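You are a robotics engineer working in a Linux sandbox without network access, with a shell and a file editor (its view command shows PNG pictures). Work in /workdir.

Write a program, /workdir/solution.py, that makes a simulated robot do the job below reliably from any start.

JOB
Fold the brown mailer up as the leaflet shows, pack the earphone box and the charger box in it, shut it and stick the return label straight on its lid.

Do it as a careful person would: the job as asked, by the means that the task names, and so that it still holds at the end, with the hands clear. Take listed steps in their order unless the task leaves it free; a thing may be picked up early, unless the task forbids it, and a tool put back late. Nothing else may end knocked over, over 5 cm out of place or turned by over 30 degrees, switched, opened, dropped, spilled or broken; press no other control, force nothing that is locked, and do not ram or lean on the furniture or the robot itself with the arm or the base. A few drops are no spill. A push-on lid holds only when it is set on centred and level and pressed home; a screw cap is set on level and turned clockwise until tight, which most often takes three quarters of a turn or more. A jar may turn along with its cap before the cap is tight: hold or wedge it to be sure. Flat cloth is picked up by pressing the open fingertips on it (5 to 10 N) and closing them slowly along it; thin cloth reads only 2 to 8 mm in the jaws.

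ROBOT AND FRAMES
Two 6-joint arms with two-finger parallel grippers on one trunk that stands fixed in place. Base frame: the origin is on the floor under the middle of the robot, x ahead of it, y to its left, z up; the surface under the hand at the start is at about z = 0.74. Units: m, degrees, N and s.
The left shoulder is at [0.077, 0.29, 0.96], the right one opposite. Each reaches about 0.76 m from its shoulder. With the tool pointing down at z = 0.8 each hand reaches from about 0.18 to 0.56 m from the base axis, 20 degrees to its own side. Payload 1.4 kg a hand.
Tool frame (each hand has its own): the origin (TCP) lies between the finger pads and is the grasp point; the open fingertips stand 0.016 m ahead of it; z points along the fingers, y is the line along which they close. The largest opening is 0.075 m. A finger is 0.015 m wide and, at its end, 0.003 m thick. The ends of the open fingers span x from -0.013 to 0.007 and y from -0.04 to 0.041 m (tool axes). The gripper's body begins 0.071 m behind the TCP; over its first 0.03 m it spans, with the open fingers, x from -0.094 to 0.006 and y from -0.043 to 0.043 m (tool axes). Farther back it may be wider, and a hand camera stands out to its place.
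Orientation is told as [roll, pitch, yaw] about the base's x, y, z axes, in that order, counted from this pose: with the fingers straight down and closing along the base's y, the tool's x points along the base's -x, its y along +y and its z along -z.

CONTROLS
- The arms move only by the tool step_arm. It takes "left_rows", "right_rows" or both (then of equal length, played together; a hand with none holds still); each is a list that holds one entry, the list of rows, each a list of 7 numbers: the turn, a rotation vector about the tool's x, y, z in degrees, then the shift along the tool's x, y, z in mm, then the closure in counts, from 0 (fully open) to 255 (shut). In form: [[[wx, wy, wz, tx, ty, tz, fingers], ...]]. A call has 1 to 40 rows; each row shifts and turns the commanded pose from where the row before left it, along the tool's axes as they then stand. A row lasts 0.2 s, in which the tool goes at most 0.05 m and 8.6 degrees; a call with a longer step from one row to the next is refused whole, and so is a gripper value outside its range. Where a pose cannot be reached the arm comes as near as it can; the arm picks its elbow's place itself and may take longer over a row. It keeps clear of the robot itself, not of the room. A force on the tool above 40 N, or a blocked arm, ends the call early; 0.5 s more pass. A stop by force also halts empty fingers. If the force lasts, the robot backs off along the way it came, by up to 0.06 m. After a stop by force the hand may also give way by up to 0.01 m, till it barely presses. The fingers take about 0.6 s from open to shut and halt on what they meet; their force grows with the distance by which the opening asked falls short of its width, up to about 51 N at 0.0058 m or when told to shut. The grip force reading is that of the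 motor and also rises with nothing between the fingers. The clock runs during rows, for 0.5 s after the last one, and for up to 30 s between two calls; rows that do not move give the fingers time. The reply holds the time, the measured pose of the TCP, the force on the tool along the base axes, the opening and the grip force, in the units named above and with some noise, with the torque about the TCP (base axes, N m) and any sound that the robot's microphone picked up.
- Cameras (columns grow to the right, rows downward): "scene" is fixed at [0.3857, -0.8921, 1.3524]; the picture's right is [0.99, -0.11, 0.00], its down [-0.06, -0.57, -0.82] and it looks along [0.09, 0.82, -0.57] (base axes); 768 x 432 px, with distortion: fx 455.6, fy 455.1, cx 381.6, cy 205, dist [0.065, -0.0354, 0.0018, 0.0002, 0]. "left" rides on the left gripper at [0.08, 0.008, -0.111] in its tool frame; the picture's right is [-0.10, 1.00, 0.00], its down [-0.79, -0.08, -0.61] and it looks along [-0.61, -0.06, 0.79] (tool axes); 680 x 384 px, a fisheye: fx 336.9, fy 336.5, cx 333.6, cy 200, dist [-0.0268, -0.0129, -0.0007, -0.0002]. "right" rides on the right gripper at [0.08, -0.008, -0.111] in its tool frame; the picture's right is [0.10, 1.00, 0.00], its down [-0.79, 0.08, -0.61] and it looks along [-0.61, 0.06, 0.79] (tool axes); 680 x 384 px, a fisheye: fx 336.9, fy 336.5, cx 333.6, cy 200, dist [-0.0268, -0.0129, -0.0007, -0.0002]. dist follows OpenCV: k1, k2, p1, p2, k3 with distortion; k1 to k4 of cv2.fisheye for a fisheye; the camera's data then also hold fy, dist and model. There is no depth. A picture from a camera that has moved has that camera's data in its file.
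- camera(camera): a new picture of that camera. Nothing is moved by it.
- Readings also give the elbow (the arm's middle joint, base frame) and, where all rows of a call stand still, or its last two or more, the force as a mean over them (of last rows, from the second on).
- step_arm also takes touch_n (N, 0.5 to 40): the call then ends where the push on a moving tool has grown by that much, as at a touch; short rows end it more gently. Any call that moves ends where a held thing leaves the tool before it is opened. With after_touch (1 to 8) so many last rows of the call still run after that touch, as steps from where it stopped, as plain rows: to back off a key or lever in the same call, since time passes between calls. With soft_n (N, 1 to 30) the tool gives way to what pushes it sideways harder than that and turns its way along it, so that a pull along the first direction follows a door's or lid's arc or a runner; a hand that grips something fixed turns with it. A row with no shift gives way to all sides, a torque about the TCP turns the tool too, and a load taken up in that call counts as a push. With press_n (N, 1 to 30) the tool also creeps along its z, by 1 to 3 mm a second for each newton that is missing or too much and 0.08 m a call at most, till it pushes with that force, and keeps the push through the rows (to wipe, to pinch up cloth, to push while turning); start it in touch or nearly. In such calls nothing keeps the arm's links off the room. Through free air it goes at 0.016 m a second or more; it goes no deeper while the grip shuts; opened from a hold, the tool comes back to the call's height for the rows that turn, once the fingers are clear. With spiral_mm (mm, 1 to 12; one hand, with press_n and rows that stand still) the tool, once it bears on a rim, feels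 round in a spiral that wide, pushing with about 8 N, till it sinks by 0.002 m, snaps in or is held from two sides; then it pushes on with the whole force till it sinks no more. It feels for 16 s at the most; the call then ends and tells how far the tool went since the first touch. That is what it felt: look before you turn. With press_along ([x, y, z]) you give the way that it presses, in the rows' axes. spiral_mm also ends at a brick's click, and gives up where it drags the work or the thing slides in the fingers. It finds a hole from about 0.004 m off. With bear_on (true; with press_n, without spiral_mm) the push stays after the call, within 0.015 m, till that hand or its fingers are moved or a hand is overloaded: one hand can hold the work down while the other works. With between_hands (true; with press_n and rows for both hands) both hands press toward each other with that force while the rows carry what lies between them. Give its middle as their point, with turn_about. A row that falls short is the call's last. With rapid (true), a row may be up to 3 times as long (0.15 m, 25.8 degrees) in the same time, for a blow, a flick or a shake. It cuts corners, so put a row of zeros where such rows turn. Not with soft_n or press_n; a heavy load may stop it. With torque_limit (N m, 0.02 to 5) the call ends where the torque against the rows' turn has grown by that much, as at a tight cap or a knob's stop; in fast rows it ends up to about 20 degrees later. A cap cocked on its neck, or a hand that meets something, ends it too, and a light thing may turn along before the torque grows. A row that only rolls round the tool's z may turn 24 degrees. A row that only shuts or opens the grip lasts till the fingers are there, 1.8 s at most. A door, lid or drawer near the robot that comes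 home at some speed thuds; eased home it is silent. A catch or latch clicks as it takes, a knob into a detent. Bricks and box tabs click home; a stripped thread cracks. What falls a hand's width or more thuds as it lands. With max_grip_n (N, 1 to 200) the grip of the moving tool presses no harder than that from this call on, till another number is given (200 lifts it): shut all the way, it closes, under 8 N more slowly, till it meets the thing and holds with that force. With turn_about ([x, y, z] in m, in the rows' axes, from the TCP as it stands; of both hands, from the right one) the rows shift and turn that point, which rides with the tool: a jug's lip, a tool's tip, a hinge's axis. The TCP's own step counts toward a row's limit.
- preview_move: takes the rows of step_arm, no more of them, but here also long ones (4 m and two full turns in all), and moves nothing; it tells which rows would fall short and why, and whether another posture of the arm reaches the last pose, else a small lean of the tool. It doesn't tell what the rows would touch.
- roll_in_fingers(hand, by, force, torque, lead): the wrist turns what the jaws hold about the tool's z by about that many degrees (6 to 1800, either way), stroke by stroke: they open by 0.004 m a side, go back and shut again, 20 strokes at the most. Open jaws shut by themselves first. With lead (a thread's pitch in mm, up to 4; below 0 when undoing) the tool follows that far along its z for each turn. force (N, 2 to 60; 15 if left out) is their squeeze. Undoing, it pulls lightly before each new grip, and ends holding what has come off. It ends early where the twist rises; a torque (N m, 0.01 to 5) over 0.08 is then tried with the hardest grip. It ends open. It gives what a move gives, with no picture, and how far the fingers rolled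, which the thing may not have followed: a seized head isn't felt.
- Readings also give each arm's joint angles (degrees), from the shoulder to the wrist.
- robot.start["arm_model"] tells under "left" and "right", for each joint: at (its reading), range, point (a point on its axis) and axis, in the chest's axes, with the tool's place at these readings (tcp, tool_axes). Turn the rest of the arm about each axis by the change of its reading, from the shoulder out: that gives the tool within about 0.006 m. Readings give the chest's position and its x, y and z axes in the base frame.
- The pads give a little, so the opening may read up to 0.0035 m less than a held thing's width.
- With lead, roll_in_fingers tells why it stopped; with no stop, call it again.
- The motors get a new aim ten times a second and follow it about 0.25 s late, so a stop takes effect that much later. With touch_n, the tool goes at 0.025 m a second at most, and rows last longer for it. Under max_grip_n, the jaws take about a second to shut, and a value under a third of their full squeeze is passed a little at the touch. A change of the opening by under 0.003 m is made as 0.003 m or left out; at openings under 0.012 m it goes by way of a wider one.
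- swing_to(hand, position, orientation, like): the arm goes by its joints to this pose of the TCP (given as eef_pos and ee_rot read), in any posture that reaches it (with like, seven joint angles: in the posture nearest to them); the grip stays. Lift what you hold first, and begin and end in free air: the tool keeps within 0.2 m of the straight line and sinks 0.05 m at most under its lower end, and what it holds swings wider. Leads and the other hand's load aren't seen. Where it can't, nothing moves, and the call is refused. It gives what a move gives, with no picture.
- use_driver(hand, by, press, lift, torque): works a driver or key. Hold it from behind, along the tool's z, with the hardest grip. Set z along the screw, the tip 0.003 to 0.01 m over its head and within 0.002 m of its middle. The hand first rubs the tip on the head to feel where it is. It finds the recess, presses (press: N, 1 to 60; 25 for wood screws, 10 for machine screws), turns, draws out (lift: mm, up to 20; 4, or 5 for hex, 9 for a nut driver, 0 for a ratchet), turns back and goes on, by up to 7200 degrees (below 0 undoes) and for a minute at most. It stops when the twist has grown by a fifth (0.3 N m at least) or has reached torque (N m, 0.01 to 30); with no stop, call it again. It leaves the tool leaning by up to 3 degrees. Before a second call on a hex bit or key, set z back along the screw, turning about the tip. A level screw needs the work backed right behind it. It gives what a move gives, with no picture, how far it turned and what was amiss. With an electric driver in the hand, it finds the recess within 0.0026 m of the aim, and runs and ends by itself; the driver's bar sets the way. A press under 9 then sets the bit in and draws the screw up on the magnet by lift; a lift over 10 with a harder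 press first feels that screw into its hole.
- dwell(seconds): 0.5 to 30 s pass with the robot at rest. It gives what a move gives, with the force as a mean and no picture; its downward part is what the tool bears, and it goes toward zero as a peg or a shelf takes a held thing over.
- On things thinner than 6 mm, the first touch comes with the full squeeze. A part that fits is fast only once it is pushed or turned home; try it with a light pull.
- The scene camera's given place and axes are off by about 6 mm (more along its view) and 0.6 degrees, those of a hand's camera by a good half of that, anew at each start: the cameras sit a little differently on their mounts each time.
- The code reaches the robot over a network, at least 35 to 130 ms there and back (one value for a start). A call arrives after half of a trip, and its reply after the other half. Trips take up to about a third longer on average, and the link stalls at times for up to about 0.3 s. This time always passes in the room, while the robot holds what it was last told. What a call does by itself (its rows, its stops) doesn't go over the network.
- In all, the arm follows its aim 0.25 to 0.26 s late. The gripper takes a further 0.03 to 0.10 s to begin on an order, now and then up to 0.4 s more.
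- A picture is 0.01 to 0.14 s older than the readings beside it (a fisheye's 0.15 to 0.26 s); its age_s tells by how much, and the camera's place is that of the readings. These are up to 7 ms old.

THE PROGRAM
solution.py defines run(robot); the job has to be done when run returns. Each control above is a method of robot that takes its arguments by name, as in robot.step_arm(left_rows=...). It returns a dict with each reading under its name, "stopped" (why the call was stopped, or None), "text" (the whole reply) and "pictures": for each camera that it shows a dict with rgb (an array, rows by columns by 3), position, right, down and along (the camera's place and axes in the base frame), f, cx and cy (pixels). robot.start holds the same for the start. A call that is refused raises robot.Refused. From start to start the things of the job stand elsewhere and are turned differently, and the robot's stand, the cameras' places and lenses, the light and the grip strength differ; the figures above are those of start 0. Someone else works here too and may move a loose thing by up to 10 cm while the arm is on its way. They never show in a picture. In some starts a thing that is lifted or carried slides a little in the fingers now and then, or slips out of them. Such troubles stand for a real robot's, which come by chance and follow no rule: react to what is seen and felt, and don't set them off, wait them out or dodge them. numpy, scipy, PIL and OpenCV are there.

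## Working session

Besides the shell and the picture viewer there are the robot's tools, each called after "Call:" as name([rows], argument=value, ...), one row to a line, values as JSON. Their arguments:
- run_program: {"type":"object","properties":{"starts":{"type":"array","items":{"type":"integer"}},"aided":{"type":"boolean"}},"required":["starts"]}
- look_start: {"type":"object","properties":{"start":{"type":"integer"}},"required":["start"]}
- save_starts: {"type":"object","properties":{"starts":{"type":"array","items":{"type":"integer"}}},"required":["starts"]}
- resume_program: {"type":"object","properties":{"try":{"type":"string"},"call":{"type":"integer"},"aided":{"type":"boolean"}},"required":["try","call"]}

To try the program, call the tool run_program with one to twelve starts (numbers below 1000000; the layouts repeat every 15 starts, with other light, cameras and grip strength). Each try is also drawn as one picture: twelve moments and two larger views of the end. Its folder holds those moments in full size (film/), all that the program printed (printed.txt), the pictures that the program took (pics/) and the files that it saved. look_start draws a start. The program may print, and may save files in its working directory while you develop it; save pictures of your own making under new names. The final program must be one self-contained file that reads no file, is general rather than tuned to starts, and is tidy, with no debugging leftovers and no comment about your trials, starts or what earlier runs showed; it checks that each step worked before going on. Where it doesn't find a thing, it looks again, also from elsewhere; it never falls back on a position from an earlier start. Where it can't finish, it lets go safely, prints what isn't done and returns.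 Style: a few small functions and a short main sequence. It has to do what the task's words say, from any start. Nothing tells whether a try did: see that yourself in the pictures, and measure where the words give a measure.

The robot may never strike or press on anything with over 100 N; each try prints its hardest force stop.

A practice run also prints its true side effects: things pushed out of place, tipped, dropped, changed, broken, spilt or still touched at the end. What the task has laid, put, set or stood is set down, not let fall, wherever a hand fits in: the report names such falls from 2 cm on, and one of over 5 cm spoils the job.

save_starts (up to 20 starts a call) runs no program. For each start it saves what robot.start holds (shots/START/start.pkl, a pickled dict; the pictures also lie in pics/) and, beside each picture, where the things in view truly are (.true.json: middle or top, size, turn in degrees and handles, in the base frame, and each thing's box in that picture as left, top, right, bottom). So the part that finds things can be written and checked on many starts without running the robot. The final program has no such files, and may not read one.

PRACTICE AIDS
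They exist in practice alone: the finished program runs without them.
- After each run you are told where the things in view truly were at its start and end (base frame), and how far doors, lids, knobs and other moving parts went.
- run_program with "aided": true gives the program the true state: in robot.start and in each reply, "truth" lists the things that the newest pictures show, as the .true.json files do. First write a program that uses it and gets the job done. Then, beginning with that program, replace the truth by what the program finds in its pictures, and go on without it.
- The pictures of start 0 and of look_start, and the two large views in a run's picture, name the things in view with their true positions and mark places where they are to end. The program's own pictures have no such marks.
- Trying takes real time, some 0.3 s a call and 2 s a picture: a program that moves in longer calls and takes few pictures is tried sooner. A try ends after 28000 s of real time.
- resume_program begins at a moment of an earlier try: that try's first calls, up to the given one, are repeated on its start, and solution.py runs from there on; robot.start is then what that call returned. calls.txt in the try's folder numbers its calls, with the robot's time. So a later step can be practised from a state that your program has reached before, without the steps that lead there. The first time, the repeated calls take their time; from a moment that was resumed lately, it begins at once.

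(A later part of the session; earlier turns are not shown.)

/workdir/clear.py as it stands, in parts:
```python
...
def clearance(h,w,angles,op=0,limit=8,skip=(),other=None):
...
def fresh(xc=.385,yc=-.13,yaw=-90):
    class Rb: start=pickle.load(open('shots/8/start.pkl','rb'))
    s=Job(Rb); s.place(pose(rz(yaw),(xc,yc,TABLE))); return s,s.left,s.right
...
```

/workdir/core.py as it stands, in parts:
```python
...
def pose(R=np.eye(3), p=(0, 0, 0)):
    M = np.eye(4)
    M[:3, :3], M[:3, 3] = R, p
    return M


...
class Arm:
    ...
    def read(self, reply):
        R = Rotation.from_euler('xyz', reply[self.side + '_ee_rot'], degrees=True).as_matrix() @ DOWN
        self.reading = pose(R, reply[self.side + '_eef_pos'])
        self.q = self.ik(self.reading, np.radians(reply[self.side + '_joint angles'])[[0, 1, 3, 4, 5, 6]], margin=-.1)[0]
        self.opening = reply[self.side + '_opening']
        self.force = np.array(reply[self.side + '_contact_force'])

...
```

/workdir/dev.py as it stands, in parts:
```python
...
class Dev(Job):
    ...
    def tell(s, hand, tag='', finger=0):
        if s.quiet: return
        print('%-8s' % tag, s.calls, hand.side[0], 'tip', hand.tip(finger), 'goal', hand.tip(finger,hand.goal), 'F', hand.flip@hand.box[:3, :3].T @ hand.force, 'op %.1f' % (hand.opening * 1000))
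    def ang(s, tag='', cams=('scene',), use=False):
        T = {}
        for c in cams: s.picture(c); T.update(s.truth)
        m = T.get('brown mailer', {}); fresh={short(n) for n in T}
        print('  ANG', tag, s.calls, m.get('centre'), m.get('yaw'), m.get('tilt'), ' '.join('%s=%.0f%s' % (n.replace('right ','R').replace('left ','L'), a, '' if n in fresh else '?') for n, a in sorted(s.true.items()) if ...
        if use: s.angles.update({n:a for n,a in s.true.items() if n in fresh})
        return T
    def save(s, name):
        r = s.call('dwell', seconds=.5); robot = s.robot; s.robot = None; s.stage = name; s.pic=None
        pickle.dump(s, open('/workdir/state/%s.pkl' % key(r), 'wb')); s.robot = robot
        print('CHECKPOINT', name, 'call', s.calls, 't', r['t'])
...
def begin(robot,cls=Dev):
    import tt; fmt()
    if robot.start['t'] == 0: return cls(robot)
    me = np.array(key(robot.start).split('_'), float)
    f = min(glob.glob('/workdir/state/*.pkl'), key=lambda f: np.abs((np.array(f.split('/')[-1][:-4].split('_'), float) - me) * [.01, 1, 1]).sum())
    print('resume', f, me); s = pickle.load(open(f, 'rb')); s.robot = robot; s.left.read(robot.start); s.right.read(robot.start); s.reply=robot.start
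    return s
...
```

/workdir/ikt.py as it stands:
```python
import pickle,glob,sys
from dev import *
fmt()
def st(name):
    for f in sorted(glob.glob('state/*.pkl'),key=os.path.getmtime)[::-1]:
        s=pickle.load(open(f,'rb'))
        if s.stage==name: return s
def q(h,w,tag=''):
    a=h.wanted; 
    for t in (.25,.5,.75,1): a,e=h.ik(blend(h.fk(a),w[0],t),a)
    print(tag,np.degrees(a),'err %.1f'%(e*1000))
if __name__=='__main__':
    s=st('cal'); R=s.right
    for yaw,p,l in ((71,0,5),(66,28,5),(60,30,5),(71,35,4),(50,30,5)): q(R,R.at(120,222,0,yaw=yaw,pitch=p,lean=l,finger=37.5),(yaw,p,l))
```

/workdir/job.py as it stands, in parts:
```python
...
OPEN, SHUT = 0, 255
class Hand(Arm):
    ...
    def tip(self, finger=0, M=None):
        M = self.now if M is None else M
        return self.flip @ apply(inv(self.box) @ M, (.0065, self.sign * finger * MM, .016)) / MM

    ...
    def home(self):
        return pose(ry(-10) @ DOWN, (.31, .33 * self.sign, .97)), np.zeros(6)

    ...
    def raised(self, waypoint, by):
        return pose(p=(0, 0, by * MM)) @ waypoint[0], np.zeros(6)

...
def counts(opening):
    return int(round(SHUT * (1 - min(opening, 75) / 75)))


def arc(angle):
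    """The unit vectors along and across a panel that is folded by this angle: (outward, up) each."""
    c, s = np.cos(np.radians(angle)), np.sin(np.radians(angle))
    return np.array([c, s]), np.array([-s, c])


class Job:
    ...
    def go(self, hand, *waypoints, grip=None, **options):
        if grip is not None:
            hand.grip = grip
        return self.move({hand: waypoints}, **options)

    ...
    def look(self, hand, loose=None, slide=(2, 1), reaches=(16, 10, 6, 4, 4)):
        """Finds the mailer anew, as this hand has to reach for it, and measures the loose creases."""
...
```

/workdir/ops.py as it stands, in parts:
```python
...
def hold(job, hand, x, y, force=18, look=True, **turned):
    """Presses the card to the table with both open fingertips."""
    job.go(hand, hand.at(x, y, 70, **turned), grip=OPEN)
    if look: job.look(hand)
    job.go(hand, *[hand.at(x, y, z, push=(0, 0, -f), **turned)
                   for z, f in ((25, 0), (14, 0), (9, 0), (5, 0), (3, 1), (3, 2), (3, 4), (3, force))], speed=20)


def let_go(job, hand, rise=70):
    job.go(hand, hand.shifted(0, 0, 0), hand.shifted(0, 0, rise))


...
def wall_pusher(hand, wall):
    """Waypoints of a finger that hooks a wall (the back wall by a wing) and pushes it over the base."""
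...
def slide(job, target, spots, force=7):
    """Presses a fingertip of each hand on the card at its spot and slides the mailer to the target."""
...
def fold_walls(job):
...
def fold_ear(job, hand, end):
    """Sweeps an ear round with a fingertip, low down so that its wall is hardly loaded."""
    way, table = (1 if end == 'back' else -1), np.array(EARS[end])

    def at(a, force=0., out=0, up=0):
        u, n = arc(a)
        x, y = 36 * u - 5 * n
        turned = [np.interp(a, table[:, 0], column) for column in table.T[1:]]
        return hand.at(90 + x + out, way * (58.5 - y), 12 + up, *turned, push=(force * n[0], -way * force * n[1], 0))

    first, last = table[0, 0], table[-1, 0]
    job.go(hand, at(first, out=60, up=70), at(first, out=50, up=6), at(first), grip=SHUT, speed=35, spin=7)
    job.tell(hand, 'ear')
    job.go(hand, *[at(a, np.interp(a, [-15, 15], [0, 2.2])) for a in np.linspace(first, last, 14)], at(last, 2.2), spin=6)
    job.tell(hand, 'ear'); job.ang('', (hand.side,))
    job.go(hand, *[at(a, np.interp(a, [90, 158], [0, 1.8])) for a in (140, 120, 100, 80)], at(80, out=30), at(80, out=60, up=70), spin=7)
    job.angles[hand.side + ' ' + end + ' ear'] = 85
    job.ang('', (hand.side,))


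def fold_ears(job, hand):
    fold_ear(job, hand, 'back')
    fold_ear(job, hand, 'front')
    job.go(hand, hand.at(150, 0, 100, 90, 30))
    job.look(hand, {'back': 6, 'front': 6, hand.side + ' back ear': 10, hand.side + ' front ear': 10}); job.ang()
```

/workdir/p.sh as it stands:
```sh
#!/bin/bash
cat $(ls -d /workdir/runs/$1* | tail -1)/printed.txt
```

View /workdir/pics/a.png

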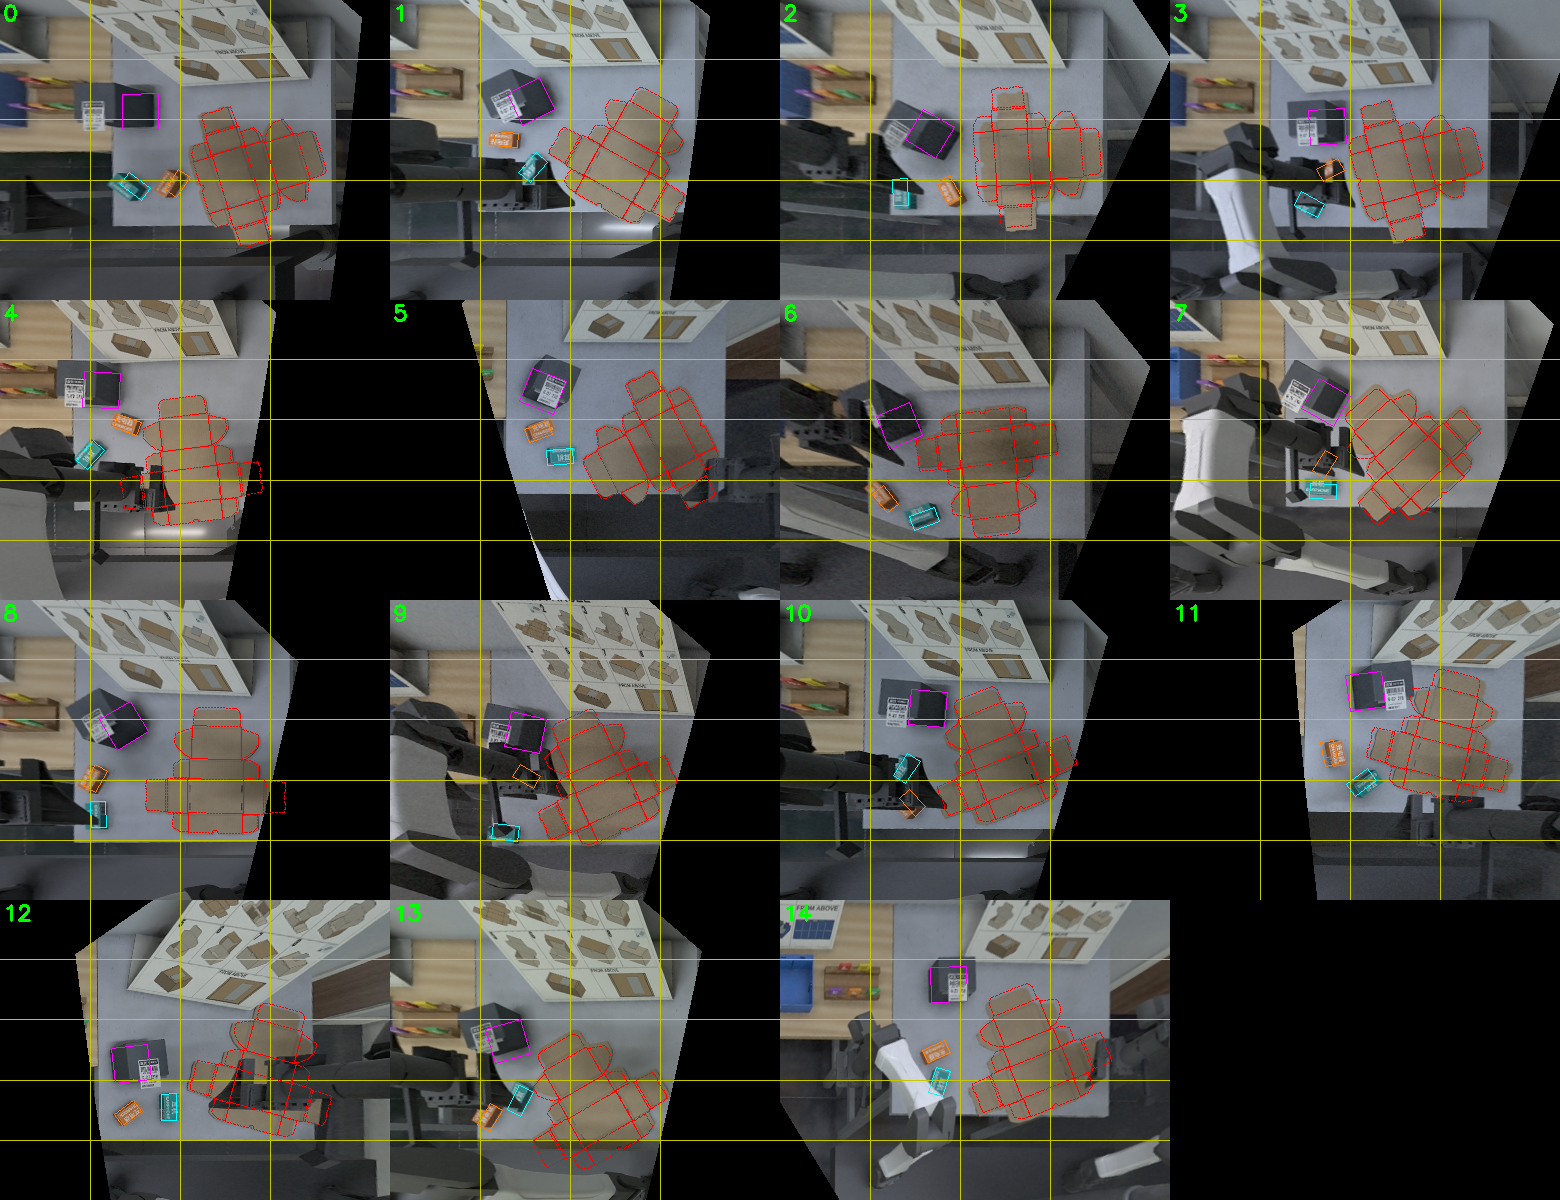

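```bash
cd /workdir; python - <<'E'
s=open('ops.py').read()
s=s.replace("job.go(hand, at(first, out=60, up=70), at(first, out=50, up=6), at(first), grip","job.go(hand, at(first, out=50, up=100), at(first, out=40, up=40), at(first), grip")
s=s.replace("at(80, out=30), at(80, out=60, up=70)","at(80, out=20, up=10), at(80, out=50, up=70)")
s=s.replace("x, y = 36 * u - 5 * n","x, y = 38 * u - 5 * n").replace("12 + up, *turned","10 + up, *turned").replace("[0, 2.2])","[0, 2])").replace("at(last, 2.2)","at(last, 2)")
s+='''

def pin(job, hand, force=18):
    """Pins the base to the table with the shut fingertips, leaning out of the other hand's way."""
    job.go(hand, hand.at(60, 0, 130, 0, 28, 18), grip=SHUT, max_grip_n=200)
    job.look(hand, {'back': 6, 'front': 6})
    job.go(hand, *[hand.at(32, -5, z, 0, 28, 18, push=(0, 0, -f)) for z, f in ((90, 0), (25, 0), (14, 0), (8, 0), (3, 1), (3, 4), (3, force))], speed=20)


def lift_side(job, hand, top=64):
    """Bites into the side panels' cut edge with a fingertip and swings them up until they keep a bend."""
    def at(a, bite=0., lift=0., out=0, up=0):
        u, n = arc(a)
        x, z = (93.3, 0) + (137 + out) * u
        force = lift * n - bite * u
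        return hand.at(x, -6, z + up, 0, np.interp(a, [5, 45], [5, 28]), 10, 37.5, (force[0], 0, force[1]))

    job.go(hand, at(0, out=8, up=110), at(0, out=8, up=40), grip=OPEN)
    job.look(hand)
    job.go(hand, at(0, out=9, up=14), at(0, out=9, up=6), at(0, 0, -1, 9), at(0, 0, -3, 9), at(0, 2, -3, 4), at(0, 4, -2), at(0, 7, -1), at(0, 7, -1))
    job.tell(hand, 'bite', 37.5)
    job.go(hand, *[at(a, 7, min(1.2, a / 10)) for a in np.arange(2, top + 1, 4)])
    job.tell(hand, 'lifted', 37.5); job.ang('', (hand.side,))
    job.go(hand, *[at(a, 4, (a - 30) / 30) for a in np.arange(top - 8, 29, -8)], at(30), at(30, out=20))
    job.ang('', (hand.side,), use=True)


def roll_side(job, hand):
    """Pushes the side wall up and over the ears, then squeezes its two layers until the tabs are home."""
    def rising(a, load=0., out=0):
        u, n = arc(a)
        x, z = (93.3, 1.5) + 140 * u + (out, -18)
        force = load * (1.2 * n - (1.5 * np.cos(np.radians(a)), 0))
        return hand.at(x, 0, z, 0, 28, 10, -40.5, (force[0], 0, force[1]))

    def rolling(a):
        u, n = arc(a)
        x, z = (93.3, 68.5) + 54 * u - 2 * n
        force = 2.8 * n + .8 * u
        return hand.at(x, 0, z, 0, 28, 10, -39, (force[0], 0, force[1]))

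    def astride(z, opening, down, inward=0, lean=0):
        return hand.at(95.5, 0, z, 0, 28, lean, opening / 2, (-inward, 0, -down))

    first = job.angles[hand.side + ' outer']
    job.go(hand, rising(first, out=20), rising(first, out=8), rising(first))
    job.go(hand, *[rising(a, min(1, (a - first) / 25)) for a in np.linspace(first, 90, 10)])
    job.tell(hand, 'up', -40.5); job.ang('', (hand.side,))
    job.go(hand, *[rolling(a) for a in range(100, 186, 12)])
    job.tell(hand, 'over', -39); job.ang('', (hand.side,))
    for z, opening, lean in ((50, 60, 8), (38, 50, 4), (28, 42, 0), (24, 28, 0), (22, 16, 0)):
        job.go(hand, astride(z, opening, 2.5, lean=lean), astride(z, opening, 2.5, lean=lean), grip=counts(opening))
        job.tell(hand, 'astride', opening / 2); job.ang('', (hand.side,))
    job.go(hand, *[astride(22, 10, 2)] * 4, grip=SHUT, max_grip_n=30)
    job.tell(hand, 'squeeze', 5); job.ang('', (hand.side,))
    job.go(hand, astride(22, 10, 0), astride(22, 10, 0), astride(110, 10, 0), grip=counts(30))
    job.ang('', (hand.side, 'scene'), use=True)
'''
open('ops.py','w').write(s)
E
cat > t2.py <<'E'
from clear import *
s,L,R=fresh(.385,-.19)
A={'front':80,'back':80,**{f'{a} {b} ear':88 for a in('left','right') for b in('front','back')}}
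for h,o in ((L,R),(R,L)):
    S=h.side; P=(o.at(32,-5,3,0,28,18),0)
    print('pin',clearance(o,P[0],A,0,skip=['base'],limit=12)); print('pin2',clearance(o,P[0],{**A,o.side+' outer':90,o.side+' top':90,o.side+' inner':90},0,skip=['base'],limit=12))
    for a in (0,30,64):
        u,n=arc(a); x,z=(93.3,0)+137*u
        print('A',a,clearance(h,h.at(x,-6,z,0,np.interp(a,[5,45],[5,28]),10,37.5),{**A,S+' outer':a},75,skip=[S+' inner'],other=P,limit=12))
    for a in (26,60,90):
        u,n=arc(a); x,z=(93.3,1.5)+140*u+(0,-18)
        print('B',a,clearance(h,h.at(x,0,z,0,28,10,-40.5),{**A,S+' outer':a},75,other=P,limit=12))
    for a in (120,150,184):
        u,n=arc(a); x,z=(93.3,68.5)+54*u-2*n
        print('C',a,clearance(h,h.at(x,0,z,0,28,10,-39),{**A,S+' outer':90,S+' top':a-90},75,other=P,limit=12))
    for z,op,l,i in ((50,60,8,10),(28,42,0,50),(22,10,0,90)):
        print('D',z,clearance(h,h.at(95.5,0,z,0,28,l,op/2),{**A,S+' outer':90,S+' top':90,S+' inner':i},op,other=P,limit=12))
E
python t2.py
```

```text
pin q[  4  23 142 -15  76  13] Rfront ear -1@z66[t-4,-67]
pin2 q[  4  23 142 -15  76  13] Rfront ear -1@z66[t-4,-67]; Router -0@z60[t6,-67]; Rtop -1@z68[t-9,-67]; Rinner 0@z70[t-9,-67]
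A 0 q[37 48 88 34 85 38] Louter 10@z13[t3,16]; Ltop 11@z14[t0,16]
A 30 q[43 33 97 29 96 43] 
A 64 q[ 51  33  85  36 106  50] 
B 26 q[ 35  25 123   4  98  35] Linner 0@z61[t6,-2]
B 60 q[ 42  23 108  21 102  42] Linner -0@z121[t6,-2]
B 90 q[ 49  32  90  32 105  48] Linner -1@z140[t6,-2]
C 120 q[ 51  37  84  34 106  50] Linner -1@z118[t3,16]
C 150 q[ 53  42  80  33 106  52] Linner -0@z97[t6,16]
C 184 q[ 53  46  80  29 107  52] Linner 0@z66[t6,16]
D 50 q[ 55  50  73  34 108  53] Lfront ear 9@z63[t6,1]; Lback ear 4@z60[t-9,13]; Louter 1@z53[t6,13]; Ltop 3@z68[t6,-5]; Linner -1@z61[t6,13]
D 28 q[ 56  57  64  41 113  52] Lfront ear 2@z60[t6,-20]; Lback ear 2@z62[t-25,-5]; Louter 1@z70[t3,-29]; Ltop 1@z70[t3,-29]; Linner -1@z31[t6,13]
D 22 q[ 55  55  71  37 113  51] Lfront ear 2@z62[t6,-29]; Lback ear 2@z60[t-23,-11]; Louter 1@z70[t6,-38]; Ltop -0@z70[t6,-38]; Linner -0@z70[t6,-38]
pin q[ 55  55  80  15 103  56] Lfront ear -1@z66[t-4,-67]
pin2 q[ 55  55  80  15 103  56] Lfront ear -1@z66[t-4,-67]; Louter -0@z60[t6,-67]; Ltop -1@z68[t-9,-67]; Linner 0@z70[t-9,-67]
A 0 q[-18  37 108  33  79 -18] Router 10@z13[t3,16]; Rtop 11@z14[t0,16]
A 30 q[-18  16 122  26  75 -14] 
A 64 q[ -8   0 129  24  78  -2] 
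B 26 q[-33  24 123  13  68 -26] Rinner 0@z61[t6,-2]
B 60 q[-24  10 125  22  71 -17] Rinner -0@z121[t6,-2]
B 90 q[-11   3 129  22  76  -5] Rinner -1@z140[t6,-2]
C 120 q[ -6   3 131  19  78   0] Rinner -1@z118[t3,16]
C 150 q[ -2   5 134  13  80   3] Rinner -0@z97[t6,16]
C 184 q[  0  10 137   5  81   5] Rinner 0@z66[t6,16]
D 50 q[  4  11 138   3  85   7] Rfront ear 9@z63[t6,1]; Rback ear 4@z60[t-9,13]; Router 1@z53[t6,13]; Rtop 3@z68[t6,-5]; Rinner -1@z61[t6,13]
D 28 q[  7  16 139  -2  93   6] Rfront ear 2@z60[t6,-20]; Rback ear 2@z62[t-25,-5]; Router 1@z70[t3,-29]; Rtop 1@z70[t3,-29]; Rinner -1@z31[t6,13]
D 22 q[  4  17 139  -4  92   3] Rfront ear 2@z62[t6,-29]; Rback ear 2@z60[t-23,-11]; Router 1@z70[t6,-38]; Rtop -0@z70[t6,-38]; Rinner -0@z70[t6,-38]
```

```bash
cd /workdir; sed -i 's/hand.at(32, -5, z, 0, 28, 18, push/hand.at(20, -2, z, 0, 28, 9, push/; s/hand.at(60, 0, 130, 0, 28, 18)/hand.at(50, -10, 120, 0, 30, 15)/' ops.py; sed -i 's/o.at(32,-5,3,0,28,18)/o.at(20,-2,3,0,28,9)/' t2.py; python t2.py | grep -E "pin|HAND"
cat > solution.py <<'E'
import sys; sys.path.insert(0,'/workdir')
from dev import *
from ops import *
def run(robot):
    s=begin(robot); L,R=s.left,s.right; s.quiet=True
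    slide(s,pose(rz(-90),(.375,-.19,TABLE)),((-140,0),(110,0)))
    fold_walls(s)
    fold_ears(s,R)
    hold(s,R,150,0,14,yaw=90,pitch=30); let_go(s,L); s.go(L,L.at(150,0,100,90,30))
    s.look(L,{'back':6,'front':6})
    fold_ears(s,L); s.save('ears')
    s.quiet=False; let_go(s,R,100); s.go(L,L.at(230,0,120,0,10,10)); pin(s,R); s.save('pinned')
    lift_side(s,L); s.save('lifted'); roll_side(s,L)
E
```

```text
pin q[ 12  22 140 -11  88  15] 
pin2 q[ 12  22 140 -11  88  15] Rtop 12@z74[t-4,-67]; Rinner 12@z74[t-4,-67]
C 150 q[ 53  42  80  33 106  52] Linner -0@z97[t6,16]; HAND 39
C 184 q[ 53  46  80  29 107  52] Linner 0@z66[t6,16]; HAND 26
D 50 q[ 55  50  73  34 108  53] Lfront ear 9@z63[t6,1]; Lback ear 4@z60[t-9,13]; Louter 1@z53[t6,13]; Ltop 3@z68[t6,-5]; Linner -1@z61[t6,13]; HAND 17
D 28 q[ 56  57  64  41 113  52] Lfront ear 2@z60[t6,-20]; Lback ear 2@z62[t-25,-5]; Louter 1@z70[t3,-29]; Ltop 1@z70[t3,-29]; Linner -1@z31[t6,13]; HAND 20
pin q[ 57  64  59  34 109  56] 
pin2 q[ 57  64  59  34 109  56] Ltop 12@z74[t-4,-67]; Linner 12@z74[t-4,-67]
C 150 q[ -2   5 134  13  80   3] Rinner -0@z97[t6,16]; HAND 39
C 184 q[  0  10 137   5  81   5] Rinner 0@z66[t6,16]; HAND 26
D 50 q[  4  11 138   3  85   7] Rfront ear 9@z63[t6,1]; Rback ear 4@z60[t-9,13]; Router 1@z53[t6,13]; Rtop 3@z68[t6,-5]; Rinner -1@z61[t6,13]; HAND 17
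D 28 q[  7  16 139  -2  93   6] Rfront ear 2@z60[t6,-20]; Rback ear 2@z62[t-25,-5]; Router 1@z70[t3,-29]; Rtop 1@z70[t3,-29]; Rinner -1@z31[t6,13]; HAND 20
```

Call:
resume_program(try="032_start8", call=63, aided=true)

```text
start 8: the program crashed; ended at 270 s after 121 calls; force stops 1, the hardest at 40 N; side effects: return box is still touched; return box left inner is still touched; picture: runs/042_start8/film.png
truly, at the start (base frame, m): brown mailer middle [0.346, -0.119, 0.741], turned -91.0 degrees; earphone box middle [0.285, 0.273, 0.749], turned 2.0 degrees; brown mailer inside top [0.35, -0.119, 0.743], turned -91.0 degrees; charger box middle [0.406, 0.283, 0.75], turned -30.0 degrees; return label middle [0.547, 0.166, 0.815], turned -59.0 degrees; brown mailer left inner wall middle [0.348, 0.081, 0.741], turned to 0.0 degrees (shut 90.0, open 0.0); brown mailer front wall middle [0.256, -0.118, 0.741], turned to 0.0 degrees (shut 90.0, open 0.0); brown mailer left wall top middle [0.348, 0.045, 0.741], turned to 0.0 degrees (shut 90.0, open 0.0); brown mailer left front ear middle [0.259, -0.003, 0.741], turned to -0.0 degrees (shut 90.0, open 0.0); brown mailer left outer wall middle [0.347, 0.008, 0.741], turned to -0.0 degrees (shut 90.0, open 0.0); brown mailer right front ear middle [0.257, -0.233, 0.741], turned to -0.0 degrees (shut 90.0, open 0.0); label feeder middle [0.582, 0.187, 0.777], turned -59.0 degrees; brown mailer right outer wall middle [0.345, -0.246, 0.741], turned to -0.0 degrees (shut 90.0, open 0.0); brown mailer back wall middle [0.436, -0.12, 0.741], turned to -0.0 degrees (shut 90.0, open 0.0); brown mailer left back ear middle [0.436, -0.005, 0.741], turned to 0.0 degrees (shut 90.0, open 0.0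); brown mailer right wall top middle [0.345, -0.283, 0.741], turned to 0.0 degrees (shut 90.0, open 0.0)
truly, at the end (base frame, m): brown mailer middle [0.368, -0.191, 0.741], turned -91.0 degrees; brown mailer inside top [0.372, -0.191, 0.743], turned -91.0 degrees; charger box middle [0.406, 0.283, 0.75], turned -30.0 degrees; return label middle [0.547, 0.166, 0.815], turned -59.0 degrees; brown mailer front wall middle [0.303, -0.191, 0.774], turned to 74.8 degrees (shut 90.0, open 0.0); brown mailer left inner wall middle [0.37, 0.008, 0.748], turned to 3.5 degrees (shut 90.0, open 0.0); brown mailer right front ear middle [0.326, -0.281, 0.779], turned to 89.2 degrees (shut 90.0, open 0.0); brown mailer back wall middle [0.443, -0.192, 0.77], turned to 57.0 degrees (shut 90.0, open 0.0); brown mailer right back ear middle [0.42, -0.286, 0.782], turned to 80.7 degrees (shut 90.0, open 0.0); brown mailer right outer wall middle [0.367, -0.318, 0.742], turned to 0.1 degrees (shut 90.0, open 0.0); brown mailer left wall top middle [0.37, -0.028, 0.742], turned to 6.3 degrees (shut 90.0, open 0.0); brown mailer left front ear middle [0.328, -0.097, 0.779], turned to 81.7 degrees (shut 90.0, open 0.0); brown mailer left back ear middle [0.423, -0.094, 0.781], turned to 71.8 degrees (shut 90.0, open 0.0); brown mailer right wall top middle [0.366, -0.355, 0.742], turned to 0.7 degrees (shut 90.0, open 0.0); brown mailer left outer wall middle [0.369, -0.064, 0.741], turned to -0.0 degrees (shut 90.0, open 0.0); brown mailer lid middle [0.49, -0.193, 0.844], turned to 0.6 degrees (shut 90.0, open 0.0)
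truly, parts that move: brown mailer left inner wall turns from 90 (shut) to 0 (open) degrees: 0 at the start, 0 to 5.4 on the way, 3.5 at the end; brown mailer front wall turns from 90 (shut) to 0 (open) degrees: 0 at the start, 0 to 144.8 on the way, 74.8 at the end; brown mailer left wall top turns from 90 (shut) to 0 (open) degrees: 0 at the start, -0.5 to 10.5 on the way, 6.3 at the end; brown mailer left front ear turns from 90 (shut) to 0 (open) degrees: -0 at the start, -15 to 158.7 on the way, 81.7 at the end; brown mailer left outer wall turns from 90 (shut) to 0 (open) degrees: -0 at the start, -1.1 to 0.1 on the way, -0 at the end; brown mailer right front ear turns from 90 (shut) to 0 (open) degrees: -0 at the start, -15 to 172 on the way, 89.2 at the end; brown mailer right outer wall turns from 90 (shut) to 0 (open) degrees: -0 at the start, -0.1 to 0.3 on the way, 0.1 at the end; brown mailer back wall turns from 90 (shut) to 0 (open) degrees: -0 at the start, -0 to 146 on the way, 57 at the end
81 Rfront ear=89
  ANG  157 [0.367, -0.192, 0.742] -91.0 0 back=52? front=74? Lback ear=72 Lfront ear=-6 Rback ear=81 Rfront ear=89
  ANG  160 [0.367, -0.192, 0.742] -91.0 0 back=57 front=75 Lback ear=72 Lfront ear=159 Rback ear=81 Rfront ear=89
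  ANG  162 [0.367, -0.192, 0.742] -91.0 0 back=57? front=75? Lback ear=72 Lfront ear=82 Rback ear=81 Rfront ear=89
look 165 left True 198 0.66 moved [ 0.5 -0.8  0.1] box [ 375.8 -188.1] -90.4 back 56(57?) front 77(75?) left back ear 85(72) left front ear 85(82)
  ANG  166 [0.367, -0.192, 0.742] -91.0 0 back=57? front=75? Lback ear=72 Lfront ear=82 Rback ear=81 Rfront ear=89
CHECKPOINT ears call 167 t 239.9
look 172 right True 142 0.51 moved [-2.1  1.2 -1.1] box [ 375.  -188.4] -90.4 back 56(57) front 77(75)
CHECKPOINT pinned call 174 t 256.6
look 177 left True 101 0.38 moved [-0.2 -1.8  0.7] box [ 374.9 -188.6] -90.5 
bite     178 l tip [226.6  -6.    1.1] goal [230.3  -6.   -0. ] F [5.7 0.8 0.4] op 75.1
lifted   179 l tip [135.7 -15.5 108.6] goal [157.7  -6.  120.9] F [ 2.2 -1.8 -0.7] op 74.5
  ANG  180 [0.367, -0.192, 0.741] -91.0 0 back=57 front=75 Lback ear=72 Lfront ear=82 Ltop=10 Rback ear=81 Rfront ear=89
  ANG  182 [0.367, -0.192, 0.741] -91.0 0 back=57 front=75 Lback ear=72 Lfront ear=82 Linner=5 Ltop=10 Rback ear=81 Rfront ear=89
CHECKPOINT lifted call 183 t 268.3
  NOTE 184 270.0 ['stopped in row 6 (left hand): the force on the tool passed its limit at 40 N (the readings are from after the stop); the commanded pose is now the measured one']
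Traceback (most recent call last):
  File "solution.py", line 13, in run
    lift_side(s,L); s.save('lifted'); roll_side(s,L)
                                      ~~~~~~~~~^^^^^
  File "/workdir/ops.py", line 186, in roll_side
    job.go(hand, rising(first, out=20), rising(first, out=8), rising(first))
    ~~~~~~^^^^^^^^^^^^^^^^^^^^^^^^^^^^^^^^^^^^^^^^^^^^^^^^^^^^^^^^^^^^^^^^^^
  File "/workdir/job.py", line 103, in go
    return self.move({hand: waypoints}, **options)
           ~~~~~~~~~^^^^^^^^^^^^^^^^^^^^^^^^^^^^^^
  File "/workdir/dev.py", line 22, in move
    s.worst=0; ok=Job.move(s,paths,**kw)
                  ~~~~~~~~^^^^^^^^^^^^^^
  File "/workdir/job.py", line 98, in move
    raise Failed('a move was stopped')
core.Failed: a move was stopped
```

```bash
cd /workdir; ./p.sh 042 | cut -c1-230 | sed -n '/walls/,$p'
```

```text
CHECKPOINT walls call 130 t 176.7
  IK SHORT 131 1.2 [('right', array([-18.9,  66.1,  69.6,  61.1,  45.1,  -7. ]))]
  ANG  133 [0.366, -0.192, 0.742] -91.0 0 back=66 front=80 Lback ear=-9 Lfront ear=-6 Rback ear=159 Rfront ear=-6
  ANG  135 [0.366, -0.192, 0.742] -91.0 0 back=66? front=80? Lback ear=-9 Lfront ear=-6 Rback ear=81 Rfront ear=-6
  ANG  138 [0.366, -0.192, 0.742] -91.0 0 back=66 front=74 Lback ear=-9 Lfront ear=-6 Rback ear=81 Rfront ear=172
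  ANG  140 [0.366, -0.192, 0.742] -91.0 0 back=66? front=74? Lback ear=-9 Lfront ear=-6 Rback ear=81 Rfront ear=89
look 143 right True 246 0.70 moved [ 1.5 -0.6  1.6] box [ 376.7 -188. ] -90.5 back 66(66?) front 75(74?) right back ear 83(81) right front ear 84(89)
  ANG  144 [0.366, -0.192, 0.742] -91.0 0 back=66? front=74? Lback ear=-9 Lfront ear=-6 Rback ear=81 Rfront ear=89
look 147 right True 194 0.58 moved [-0.4 -0.4 -0.8] box [ 376.3 -187.5] -90.4 
look 152 left True 140 0.52 moved [1.6 3.2 1.1] box [ 375.9 -187.7] -90.2 back 66(66?) front 76(74?)
  ANG  155 [0.367, -0.192, 0.742] -91.0 0 back=52 front=74 Lback ear=142 Lfront ear=-6 Rback ear=81 Rfront ear=89
  ANG  157 [0.367, -0.192, 0.742] -91.0 0 back=52? front=74? Lback ear=72 Lfront ear=-6 Rback ear=81 Rfront ear=89
  ANG  160 [0.367, -0.192, 0.742] -91.0 0 back=57 front=75 Lback ear=72 Lfront ear=159 Rback ear=81 Rfront ear=89
  ANG  162 [0.367, -0.192, 0.742] -91.0 0 back=57? front=75? Lback ear=72 Lfront ear=82 Rback ear=81 Rfront ear=89
look 165 left True 198 0.66 moved [ 0.5 -0.8  0.1] box [ 375.8 -188.1] -90.4 back 56(57?) front 77(75?) left back ear 85(72) left front ear 85(82)
  ANG  166 [0.367, -0.192, 0.742] -91.0 0 back=57? front=75? Lback ear=72 Lfront ear=82 Rback ear=81 Rfront ear=89
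CHECKPOINT ears call 167 t 239.9
look 172 right True 142 0.51 moved [-2.1  1.2 -1.1] box [ 375.  -188.4] -90.4 back 56(57) front 77(75)
CHECKPOINT pinned call 174 t 256.6
look 177 left True 101 0.38 moved [-0.2 -1.8  0.7] box [ 374.9 -188.6] -90.5 
bite     178 l tip [226.6  -6.    1.1] goal [230.3  -6.   -0. ] F [5.7 0.8 0.4] op 75.1
lifted   179 l tip [135.7 -15.5 108.6] goal [157.7  -6.  120.9] F [ 2.2 -1.8 -0.7] op 74.5
  ANG  180 [0.367, -0.192, 0.741] -91.0 0 back=57 front=75 Lback ear=72 Lfront ear=82 Ltop=10 Rback ear=81 Rfront ear=89
  ANG  182 [0.367, -0.192, 0.741] -91.0 0 back=57 front=75 Lback ear=72 Lfront ear=82 Linner=5 Ltop=10 Rback ear=81 Rfront ear=89
CHECKPOINT lifted call 183 t 268.3
  NOTE 184 270.0 ['stopped in row 6 (left hand): the force on the tool passed its limit at 40 N (the readings are from after the stop); the commanded pose is now the measured one']
Traceback (most recent call last):
  File "solution.py", line 13, in run
    lift_side(s,L); s.save('lifted'); roll_side(s,L)
                                      ~~~~~~~~~^^^^^
  File "/workdir/ops.py", line 186, in roll_side
    job.go(hand, rising(first, out=20), rising(first, out=8), rising(first))
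    ~~~~~~^^^^^^^^^^^^^^^^^^^^^^^^^^^^^^^^^^^^^^^^^^^^^^^^^^^^^^^^^^^^^^^^^^
  File "/workdir/job.py", line 103, in go
    return self.move({hand: waypoints}, **options)
           ~~~~~~~~~^^^^^^^^^^^^^^^^^^^^^^^^^^^^^^
  File "/workdir/dev.py", line 22, in move
    s.worst=0; ok=Job.move(s,paths,**kw)
                  ~~~~~~~~^^^^^^^^^^^^^^
  File "/workdir/job.py", line 98, in move
    raise Failed('a move was stopped')
core.Failed: a move was stopped
```

```bash
cd /workdir
python - <<'E'
s=open('ops.py').read()
a=s.index('def lift_side'); b=s.index('    def astride')
s=s[:a]+'''def lift_side(job, hand, top=64):
    """Bites into the side panels' cut edge with a fingertip and bends them up, so that a finger fits under."""
    def at(a, bite=0., lift=0., out=0, up=0):
        u, n = arc(a)
        x, z = (163.5, 0) + (67 + out) * u
        force = lift * n - bite * u
        return hand.at(x, -6, z + up, 0, 8, 10, 37.5, (force[0], 0, force[1]))

    job.go(hand, at(0, out=8, up=110), at(0, out=8, up=40), grip=OPEN)
    job.look(hand)
    job.go(hand, at(0, out=9, up=14), at(0, out=9, up=6), at(0, 0, -1, 9), at(0, 0, -3, 9), at(0, 2, -3, 4), at(0, 4, -2), at(0, 8, -1), at(0, 8, -1))
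    job.tell(hand, 'bite', 37.5)
    job.go(hand, *[at(a, 8, min(2.3, a / 12)) for a in np.arange(4, top + 1, 6)])
    job.tell(hand, 'lifted', 37.5); job.ang('', (hand.side,))
    job.go(hand, *[at(a, 5, (a - 24) / 20) for a in np.arange(top - 10, 23, -10)], at(24, out=3), at(24, out=25), at(24, out=25, up=30))
    job.ang('', (hand.side,), use=True)


def roll_side(job, hand):
    """Pushes the side wall up and over the ears, then squeezes its two layers until the tabs are home."""
    def rising(outer, bend, load=0., out=0, opening=0):
        u, n = arc(outer + bend)
        lean = np.interp(outer, [20, 80], [22, 10])
        x, z = (93.3, 1.5) + 70.4 * arc(outer)[0] + 67 * u - 17 * arc(max(outer + bend, 101 - lean))[0] - 1.5 * n + (out, 0)
        force = load * arc(max(outer + bend, 65))[1]
        return hand.at(x, 0, z, 0, np.interp(outer, [0, 40], [10, 28]), lean, -3 - opening / 2, (force[0], 0, force[1]))

'''+s[b:]
a=s.index("    first = job.angles[hand.side + ' outer']"); b=s.index("    for z, opening, lean in")
s=s[:a]+'''    first = job.angles[hand.side + ' top'] + job.angles[hand.side + ' inner']
    job.go(hand, rising(0, first, out=22), rising(0, first, out=8), rising(0, first), grip=SHUT)
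    job.tell(hand, 'hook', -3)
    job.go(hand, *[rising(*p) for p in ((1, first + 8, .6), (3, 42, 1.2), (8, 54, 1.6), (20, 58, 1.8), (32, 60, 1.8), (45, 60, 1.8))], speed=12)
    job.tell(hand, 'half', -3); job.ang('', (hand.side,))
    job.go(hand, *[rising(a, 60, 2) for a in (55, 65, 75, 85, 92)], speed=12)
    job.tell(hand, 'up', -3); job.ang('', (hand.side,))
    for opening in (25, 50, 70):
        job.go(hand, *[rising(92, 60, 2, opening=opening)] * 2, grip=counts(opening))
    job.tell(hand, 'opened', -38); job.ang('', (hand.side,))
    job.go(hand, *[rising(92, b, 2.8, opening=70) for b in (72, 84, 96)], speed=12)
    job.tell(hand, 'over', -38); job.ang('', (hand.side,))
'''+s[b:]
s+='''

def raise_back(job, hand, last=96):
    at, first = wall_pusher(hand, 'back'), job.angles['back']
    job.go(hand, hand.raised(at(first, out=25), 50), at(first, out=25), at(first, out=10), at(first), speed=25, grip=SHUT, max_grip_n=200)
    job.go(hand, *[at(a, .3) for a in np.linspace(first + 5, last, 6)], at(last, .3), speed=20)
    job.tell(hand, 'back'); job.ang('', (job.right.side, 'scene'))
    job.go(hand, at(85), at(75, out=15), hand.raised(at(75, out=15), 40), hand.at(230, 80, 150, 0, 20, 20))
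    job.ang('', (job.right.side, 'scene'), use=True)
'''
open('ops.py','w').write(s)
E
cat > solution.py <<'E'
import sys; sys.path.insert(0,'/workdir')
from dev import *
from ops import *
def run(robot):
    s=begin(robot); L,R=s.left,s.right; s.quiet=False
    s.go(L,L.at(230,80,150,0,20,20))
    raise_back(s,L)
    lift_side(s,L); s.save('lifted'); roll_side(s,L)
E
cat > t2.py <<'E'
from clear import *
from ops import *
s,L,R=fresh(.375,-.19)
A={'front':75,**{f'{a} {b} ear':88 for a in('left','right') for b in('front','back')}}
P=(R.at(20,-2,3,0,28,9),0); at=wall_pusher(L,'back')
for a in (57,75,90,96): print(a,L.tip(0,at(a)[0]),clearance(L,at(a),{**A,'back':a},other=P), '|',clearance(R,P[0],{**A,'back':a}))
E
python t2.py
```

```text
57 [ 90.  149.2 118.9] q[33 79  8 64 72 41] SHORT 7 Lwing -1@z140[t6,-8] | q[ 13  21 142 -12  88  15] base -0@z3[t6,16]
75 [ 90.  101.6 139.6] q[34 72 16 69 67 40] SHORT 6 lid 7@z150[t6,7]; Lwing -1@z158[t6,-8] | q[ 13  21 142 -12  88  15] base -0@z3[t6,16]
90 [ 90.   58.5 145.5] q[35 57 46 57 64 40] lid 4@z147[t6,16]; Lwing 1@z164[t6,-8] | q[ 13  21 142 -12  88  15] base -0@z3[t6,16]; lid -1@z120[t-100,-62]; Rwing 7@z115[t-94,-67]
96 [ 79.2  44.7 133.3] q[37 54 54 49 63 42] lid 0@z136[t6,13]; Lwing 0@z137[t6,10] | q[ 13  21 142 -12  88  15] base -0@z3[t6,16]; lid -1@z142[t-94,-84]; Rwing 1@z130[t-94,-84]
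```

```bash
cd /workdir; cat > solution.py <<'E'
import sys; sys.path.insert(0,'/workdir')
from dev import *
from ops import *
def run(robot):
    s=begin(robot); L,R=s.left,s.right; s.quiet=False
    s.go(L,L.at(230,80,150,0,20,20))
    raise_back(s,L)
    let_go(s,R,100); s.go(L,L.at(230,0,120,0,10,10)); pin(s,R); s.save('pinned')
    lift_side(s,L); s.save('lifted'); roll_side(s,L)
E
```

```text
(no output)
```

Call:
resume_program(try="042_start8", call=167, aided=true)

```text
start 8: the program ran to its end; ended at 300 s after 50 calls; force stops 0; side effects: return box is still touched; picture: runs/043_start8/film.png
truly, at the start (base frame, m): brown mailer middle [0.346, -0.119, 0.741], turned -91.0 degrees; earphone box middle [0.285, 0.273, 0.749], turned 2.0 degrees; brown mailer inside top [0.35, -0.119, 0.743], turned -91.0 degrees; charger box middle [0.406, 0.283, 0.75], turned -30.0 degrees; return label middle [0.547, 0.166, 0.815], turned -59.0 degrees; brown mailer left inner wall middle [0.348, 0.081, 0.741], turned to 0.0 degrees (shut 90.0, open 0.0); brown mailer front wall middle [0.256, -0.118, 0.741], turned to 0.0 degrees (shut 90.0, open 0.0); brown mailer left wall top middle [0.348, 0.045, 0.741], turned to 0.0 degrees (shut 90.0, open 0.0); brown mailer left front ear middle [0.259, -0.003, 0.741], turned to -0.0 degrees (shut 90.0, open 0.0); brown mailer left outer wall middle [0.347, 0.008, 0.741], turned to -0.0 degrees (shut 90.0, open 0.0); brown mailer right front ear middle [0.257, -0.233, 0.741], turned to -0.0 degrees (shut 90.0, open 0.0); label feeder middle [0.582, 0.187, 0.777], turned -59.0 degrees; brown mailer right outer wall middle [0.345, -0.246, 0.741], turned to -0.0 degrees (shut 90.0, open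 0.0); brown mailer back wall middle [0.436, -0.12, 0.741], turned to -0.0 degrees (shut 90.0, open 0.0); brown mailer left back ear middle [0.436, -0.005, 0.741], turned to 0.0 degrees (shut 90.0, open 0.0); brown mailer right wall top middle [0.345, -0.283, 0.741], turned to 0.0 degrees (shut 90.0, open 0.0)
truly, at the end (base frame, m): brown mailer middle [0.37, -0.193, 0.741], turned -93.0 degrees; brown mailer inside top [0.374, -0.193, 0.743], turned -93.0 degrees; charger box middle [0.406, 0.283, 0.75], turned -30.0 degrees; return label middle [0.547, 0.166, 0.815], turned -59.0 degrees; brown mailer front wall middle [0.305, -0.19, 0.773], turned to 74.4 degrees (shut 90.0, open 0.0); brown mailer right front ear middle [0.325, -0.281, 0.779], turned to 89.2 degrees (shut 90.0, open 0.0); brown mailer back wall middle [0.434, -0.196, 0.774], turned to 77.1 degrees (shut 90.0, open 0.0); brown mailer right back ear middle [0.405, -0.289, 0.778], turned to 80.6 degrees (shut 90.0, open 0.0); brown mailer left front ear middle [0.334, -0.098, 0.779], turned to 81.7 degrees (shut 90.0, open 0.0); brown mailer left lid wing middle [0.458, -0.091, 0.861], turned to 0.5 degrees (shut 90.0, open 0.0); brown mailer right outer wall middle [0.364, -0.32, 0.742], turned to 0.1 degrees (shut 90.0, open 0.0); brown mailer left back ear middle [0.415, -0.097, 0.778], turned to 71.8 degrees (shut 90.0, open 0.0); brown mailer lid middle [0.453, -0.197, 0.861], turned to 0.7 degrees (shut 90.0, open 0.0); brown mailer left outer wall middle [0.376, -0.066, 0.741], turned to 0.0 degrees (shut 90.0, open 0.0); brown mailer right wall top middle [0.362, -0.357, 0.742], turned to 0.7 degrees (shut 90.0, open 0.0); brown mailer left wall top middle [0.378, -0.029, 0.742], turned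 to 0.1 degrees (shut 90.0, open 0.0)
truly, parts that move: brown mailer left inner wall turns from 90 (shut) to 0 (open) degrees: 0 at the start, -0.5 to 0.7 on the way, 0.2 at the end; brown mailer front wall turns from 90 (shut) to 0 (open) degrees: 0 at the start, 0 to 144.8 on the way, 74.4 at the end; brown mailer left wall top turns from 90 (shut) to 0 (open) degrees: 0 at the start, -0.6 to 0.6 on the way, 0.1 at the end; brown mailer left front ear turns from 90 (shut) to 0 (open) degrees: -0 at the start, -15 to 158.7 on the way, 81.7 at the end; brown mailer left outer wall turns from 90 (shut) to 0 (open) degrees: -0 at the start, -1.1 to 0.6 on the way, 0 at the end; brown mailer right front ear turns from 90 (shut) to 0 (open) degrees: -0 at the start, -15 to 172 on the way, 89.2 at the end; brown mailer right outer wall turns from 90 (shut) to 0 (open) degrees: -0 at the start, -0.1 to 0.3 on the way, 0.1 at the end; brown mailer back wall turns from 90 (shut) to 0 (open) degrees: -0 at the start, -0 to 146 on the way, 77.1 at the end
r=89
  ANG  190 [0.37, -0.193, 0.741] -93.0 0 back=77 front=75 Lback ear=72 Lfront ear=82 Rback ear=81 Rfront ear=89
CHECKPOINT lifted call 191 t 278.1
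hook     192 l tip [237.   -2.1  -1. ] goal [227.5  -0.1 -18. ] F [ 9.4 -3.9 15.1] op 0.0
half     193 l tip [122.6  -0.5 102.8] goal [131.6  -0.1  99.9] F [ 0.7 -1.   0.3] op 0.0
  ANG  194 [0.37, -0.193, 0.741] -93.0 0 back=77 front=75 Lback ear=72 Lfront ear=82 Rback ear=81 Rfront ear=89
up       195 l tip [45.8 -3.4 90.1] goal [47.4 -0.  96.6] F [ 3.8 -1.5 -0.9] op 0.0
  ANG  196 [0.37, -0.193, 0.741] -93.0 0 back=77 front=75 Lback ear=72 Lfront ear=82 Rback ear=81 Rfront ear=89
opened   199 l tip [48.4 -6.5 85.3] goal [47.4  0.  96.7] F [-3.2  0.9  1.1] op 70.0
  ANG  200 [0.37, -0.193, 0.741] -93.0 0 back=77 front=75 Lback ear=72 Lfront ear=82 Rback ear=81 Rfront ear=89
over     201 l tip [ 55.2 -11.   50. ] goal [41.1  0.  66.4] F [-0.1  0.2  0.6] op 70.0
  ANG  202 [0.37, -0.193, 0.741] -93.0 0 back=77 front=75 Lback ear=72 Lfront ear=82 Rback ear=81 Rfront ear=89
astride  203 l tip [101.7  -7.2  40.3] goal [95.5 -0.  50. ] F [ 2.  -1.8 -0.1] op 59.8
  ANG  204 [0.37, -0.193, 0.741] -93.0 0 back=77 front=75 Lback ear=72 Lfront ear=82 Rback ear=81 Rfront ear=89
astride  205 l tip [100.5  -6.6  28. ] goal [95.5  0.  38. ] F [ 0.6 -1.1  0.1] op 50.0
  ANG  206 [0.37, -0.193, 0.741] -93.0 0 back=77 front=75 Lback ear=72 Lfront ear=82 Rback ear=81 Rfront ear=89
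  NOTE 207 294.1 ['left hand out of reach, approached as far as the arm can: row 1 (row 1: the arm would meet the other arm; short by 0.007 m and 2.0 degrees)']
astride  207 l tip [97.9 -5.5 24.3] goal [95.5  0.  28. ] F [ 2.  -1.5  0.5] op 42.2
  ANG  208 [0.37, -0.193, 0.741] -93.0 0 back=77 front=75 Lback ear=72 Lfront ear=82 Rback ear=81 Rfront ear=89
astride  209 l tip [101.5  -8.2  13.8] goal [95.5  0.  24. ] F [-2.5  1.  -1.1] op 27.9
  ANG  210 [0.37, -0.193, 0.741] -93.0 0 back=77 front=75 Lback ear=72 Lfront ear=82 Rback ear=81 Rfront ear=89
astride  211 l tip [99.2 -7.9 15.3] goal [95.5  0.  22. ] F [-1.8  1.  -0.8] op 16.0
  ANG  212 [0.37, -0.193, 0.741] -93.0 0 back=77 front=75 Lback ear=72 Lfront ear=82 Rback ear=81 Rfront ear=89
squeeze  213 l tip [96.  -6.6 16.2] goal [95.5  0.  22. ] F [-2.9  0.3  0. ] op 2.4
  ANG  214 [0.37, -0.193, 0.741] -93.0 0 back=77 front=74 Lback ear=72 Lfront ear=88 Rback ear=81 Rfront ear=89
  ANG  217 [0.37, -0.193, 0.741] -93.0 0 back=77 front=74 Lback ear=72 Lfront ear=82 Rback ear=81 Rfront ear=89
```

```bash
cd /workdir; ./p.sh 043 | cut -c1-200 | sed 's/\[0.3[0-9]*, -0.1[0-9]*, /[/' | head -24
```

```text
resume /workdir/state/239.9_0.3680_-0.3385.pkl [239.9   0.4  -0.3]
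  IK SHORT 169 13.4 [('left', array([33.1, 78.9,  7.5, 64.2, 72. , 42.3]))]
  IK SHORT 170 9.9 [('left', array([37.5, 54.4, 53.3, 51.3, 63.1, 43.3]))]
back     170 l tip [ 87.4  55.7 129.9] goal [ 79.2  44.7 133.3] F [-0.2  4.  -0.1] op 0.0
  ANG  172 [0.742] -91.0 0 back=90 front=75? Lback ear=72 Lfront ear=82? Rback ear=81 Rfront ear=89 Rwing=-7
  IK SHORT 173 20.1 [('left', array([27.7, 29.3, 86.9, 37.6, 82.2, 33.6]))]
  ANG  175 [0.741] -91.0 0 back=80 front=75 Lback ear=72 Lfront ear=82? Rback ear=81 Rfront ear=89
look 180 right True 164 0.61 moved [-0.7 -1.2  0.3] box [ 375.8 -188.1] -90.3 back 81(80) front 75(75)
CHECKPOINT pinned call 182 t 267.0
look 185 left True 127 0.50 moved [ 0.6  0.1 -0.9] box [ 375.8 -188.2] -90.4 
bite     186 l tip [226.7  -8.   -0.2] goal [230.5  -6.   -0. ] F [ 9.9 -1.7  0.7] op 75.1
lifted   187 l tip [162.9  -3.7  51.6] goal [192.9  -6.1  60.1] F [ 2.5 -2.1 -0.6] op 74.5
  ANG  188 [0.741] -93.0 0 back=77 front=75 Lback ear=72 Lfront ear=82 Rback ear=81 Rfront ear=89
  ANG  190 [0.741] -93.0 0 back=77 front=75 Lback ear=72 Lfront ear=82 Rback ear=81 Rfront ear=89
CHECKPOINT lifted call 191 t 278.1
hook     192 l tip [237.   -2.1  -1. ] goal [227.5  -0.1 -18. ] F [ 9.4 -3.9 15.1] op 0.0
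half     193 l tip [122.6  -0.5 102.8] goal [131.6  -0.1  99.9] F [ 0.7 -1.   0.3] op 0.0
  ANG  194 [0.741] -93.0 0 back=77 front=75 Lback ear=72 Lfront ear=82 Rback ear=81 Rfront ear=89
up       195 l tip [45.8 -3.4 90.1] goal [47.4 -0.  96.6] F [ 3.8 -1.5 -0.9] op 0.0
  ANG  196 [0.741] -93.0 0 back=77 front=75 Lback ear=72 Lfront ear=82 Rback ear=81 Rfront ear=89
opened   199 l tip [48.4 -6.5 85.3] goal [47.4  0.  96.7] F [-3.2  0.9  1.1] op 70.0
  ANG  200 [0.741] -93.0 0 back=77 front=75 Lback ear=72 Lfront ear=82 Rback ear=81 Rfront ear=89
over     201 l tip [ 55.2 -11.   50. ] goal [41.1  0.  66.4] F [-0.1  0.2  0.6] op 70.0
  ANG  202 [0.741] -93.0 0 back=77 front=75 Lback ear=72 Lfront ear=82 Rback ear=81 Rfront ear=89
```

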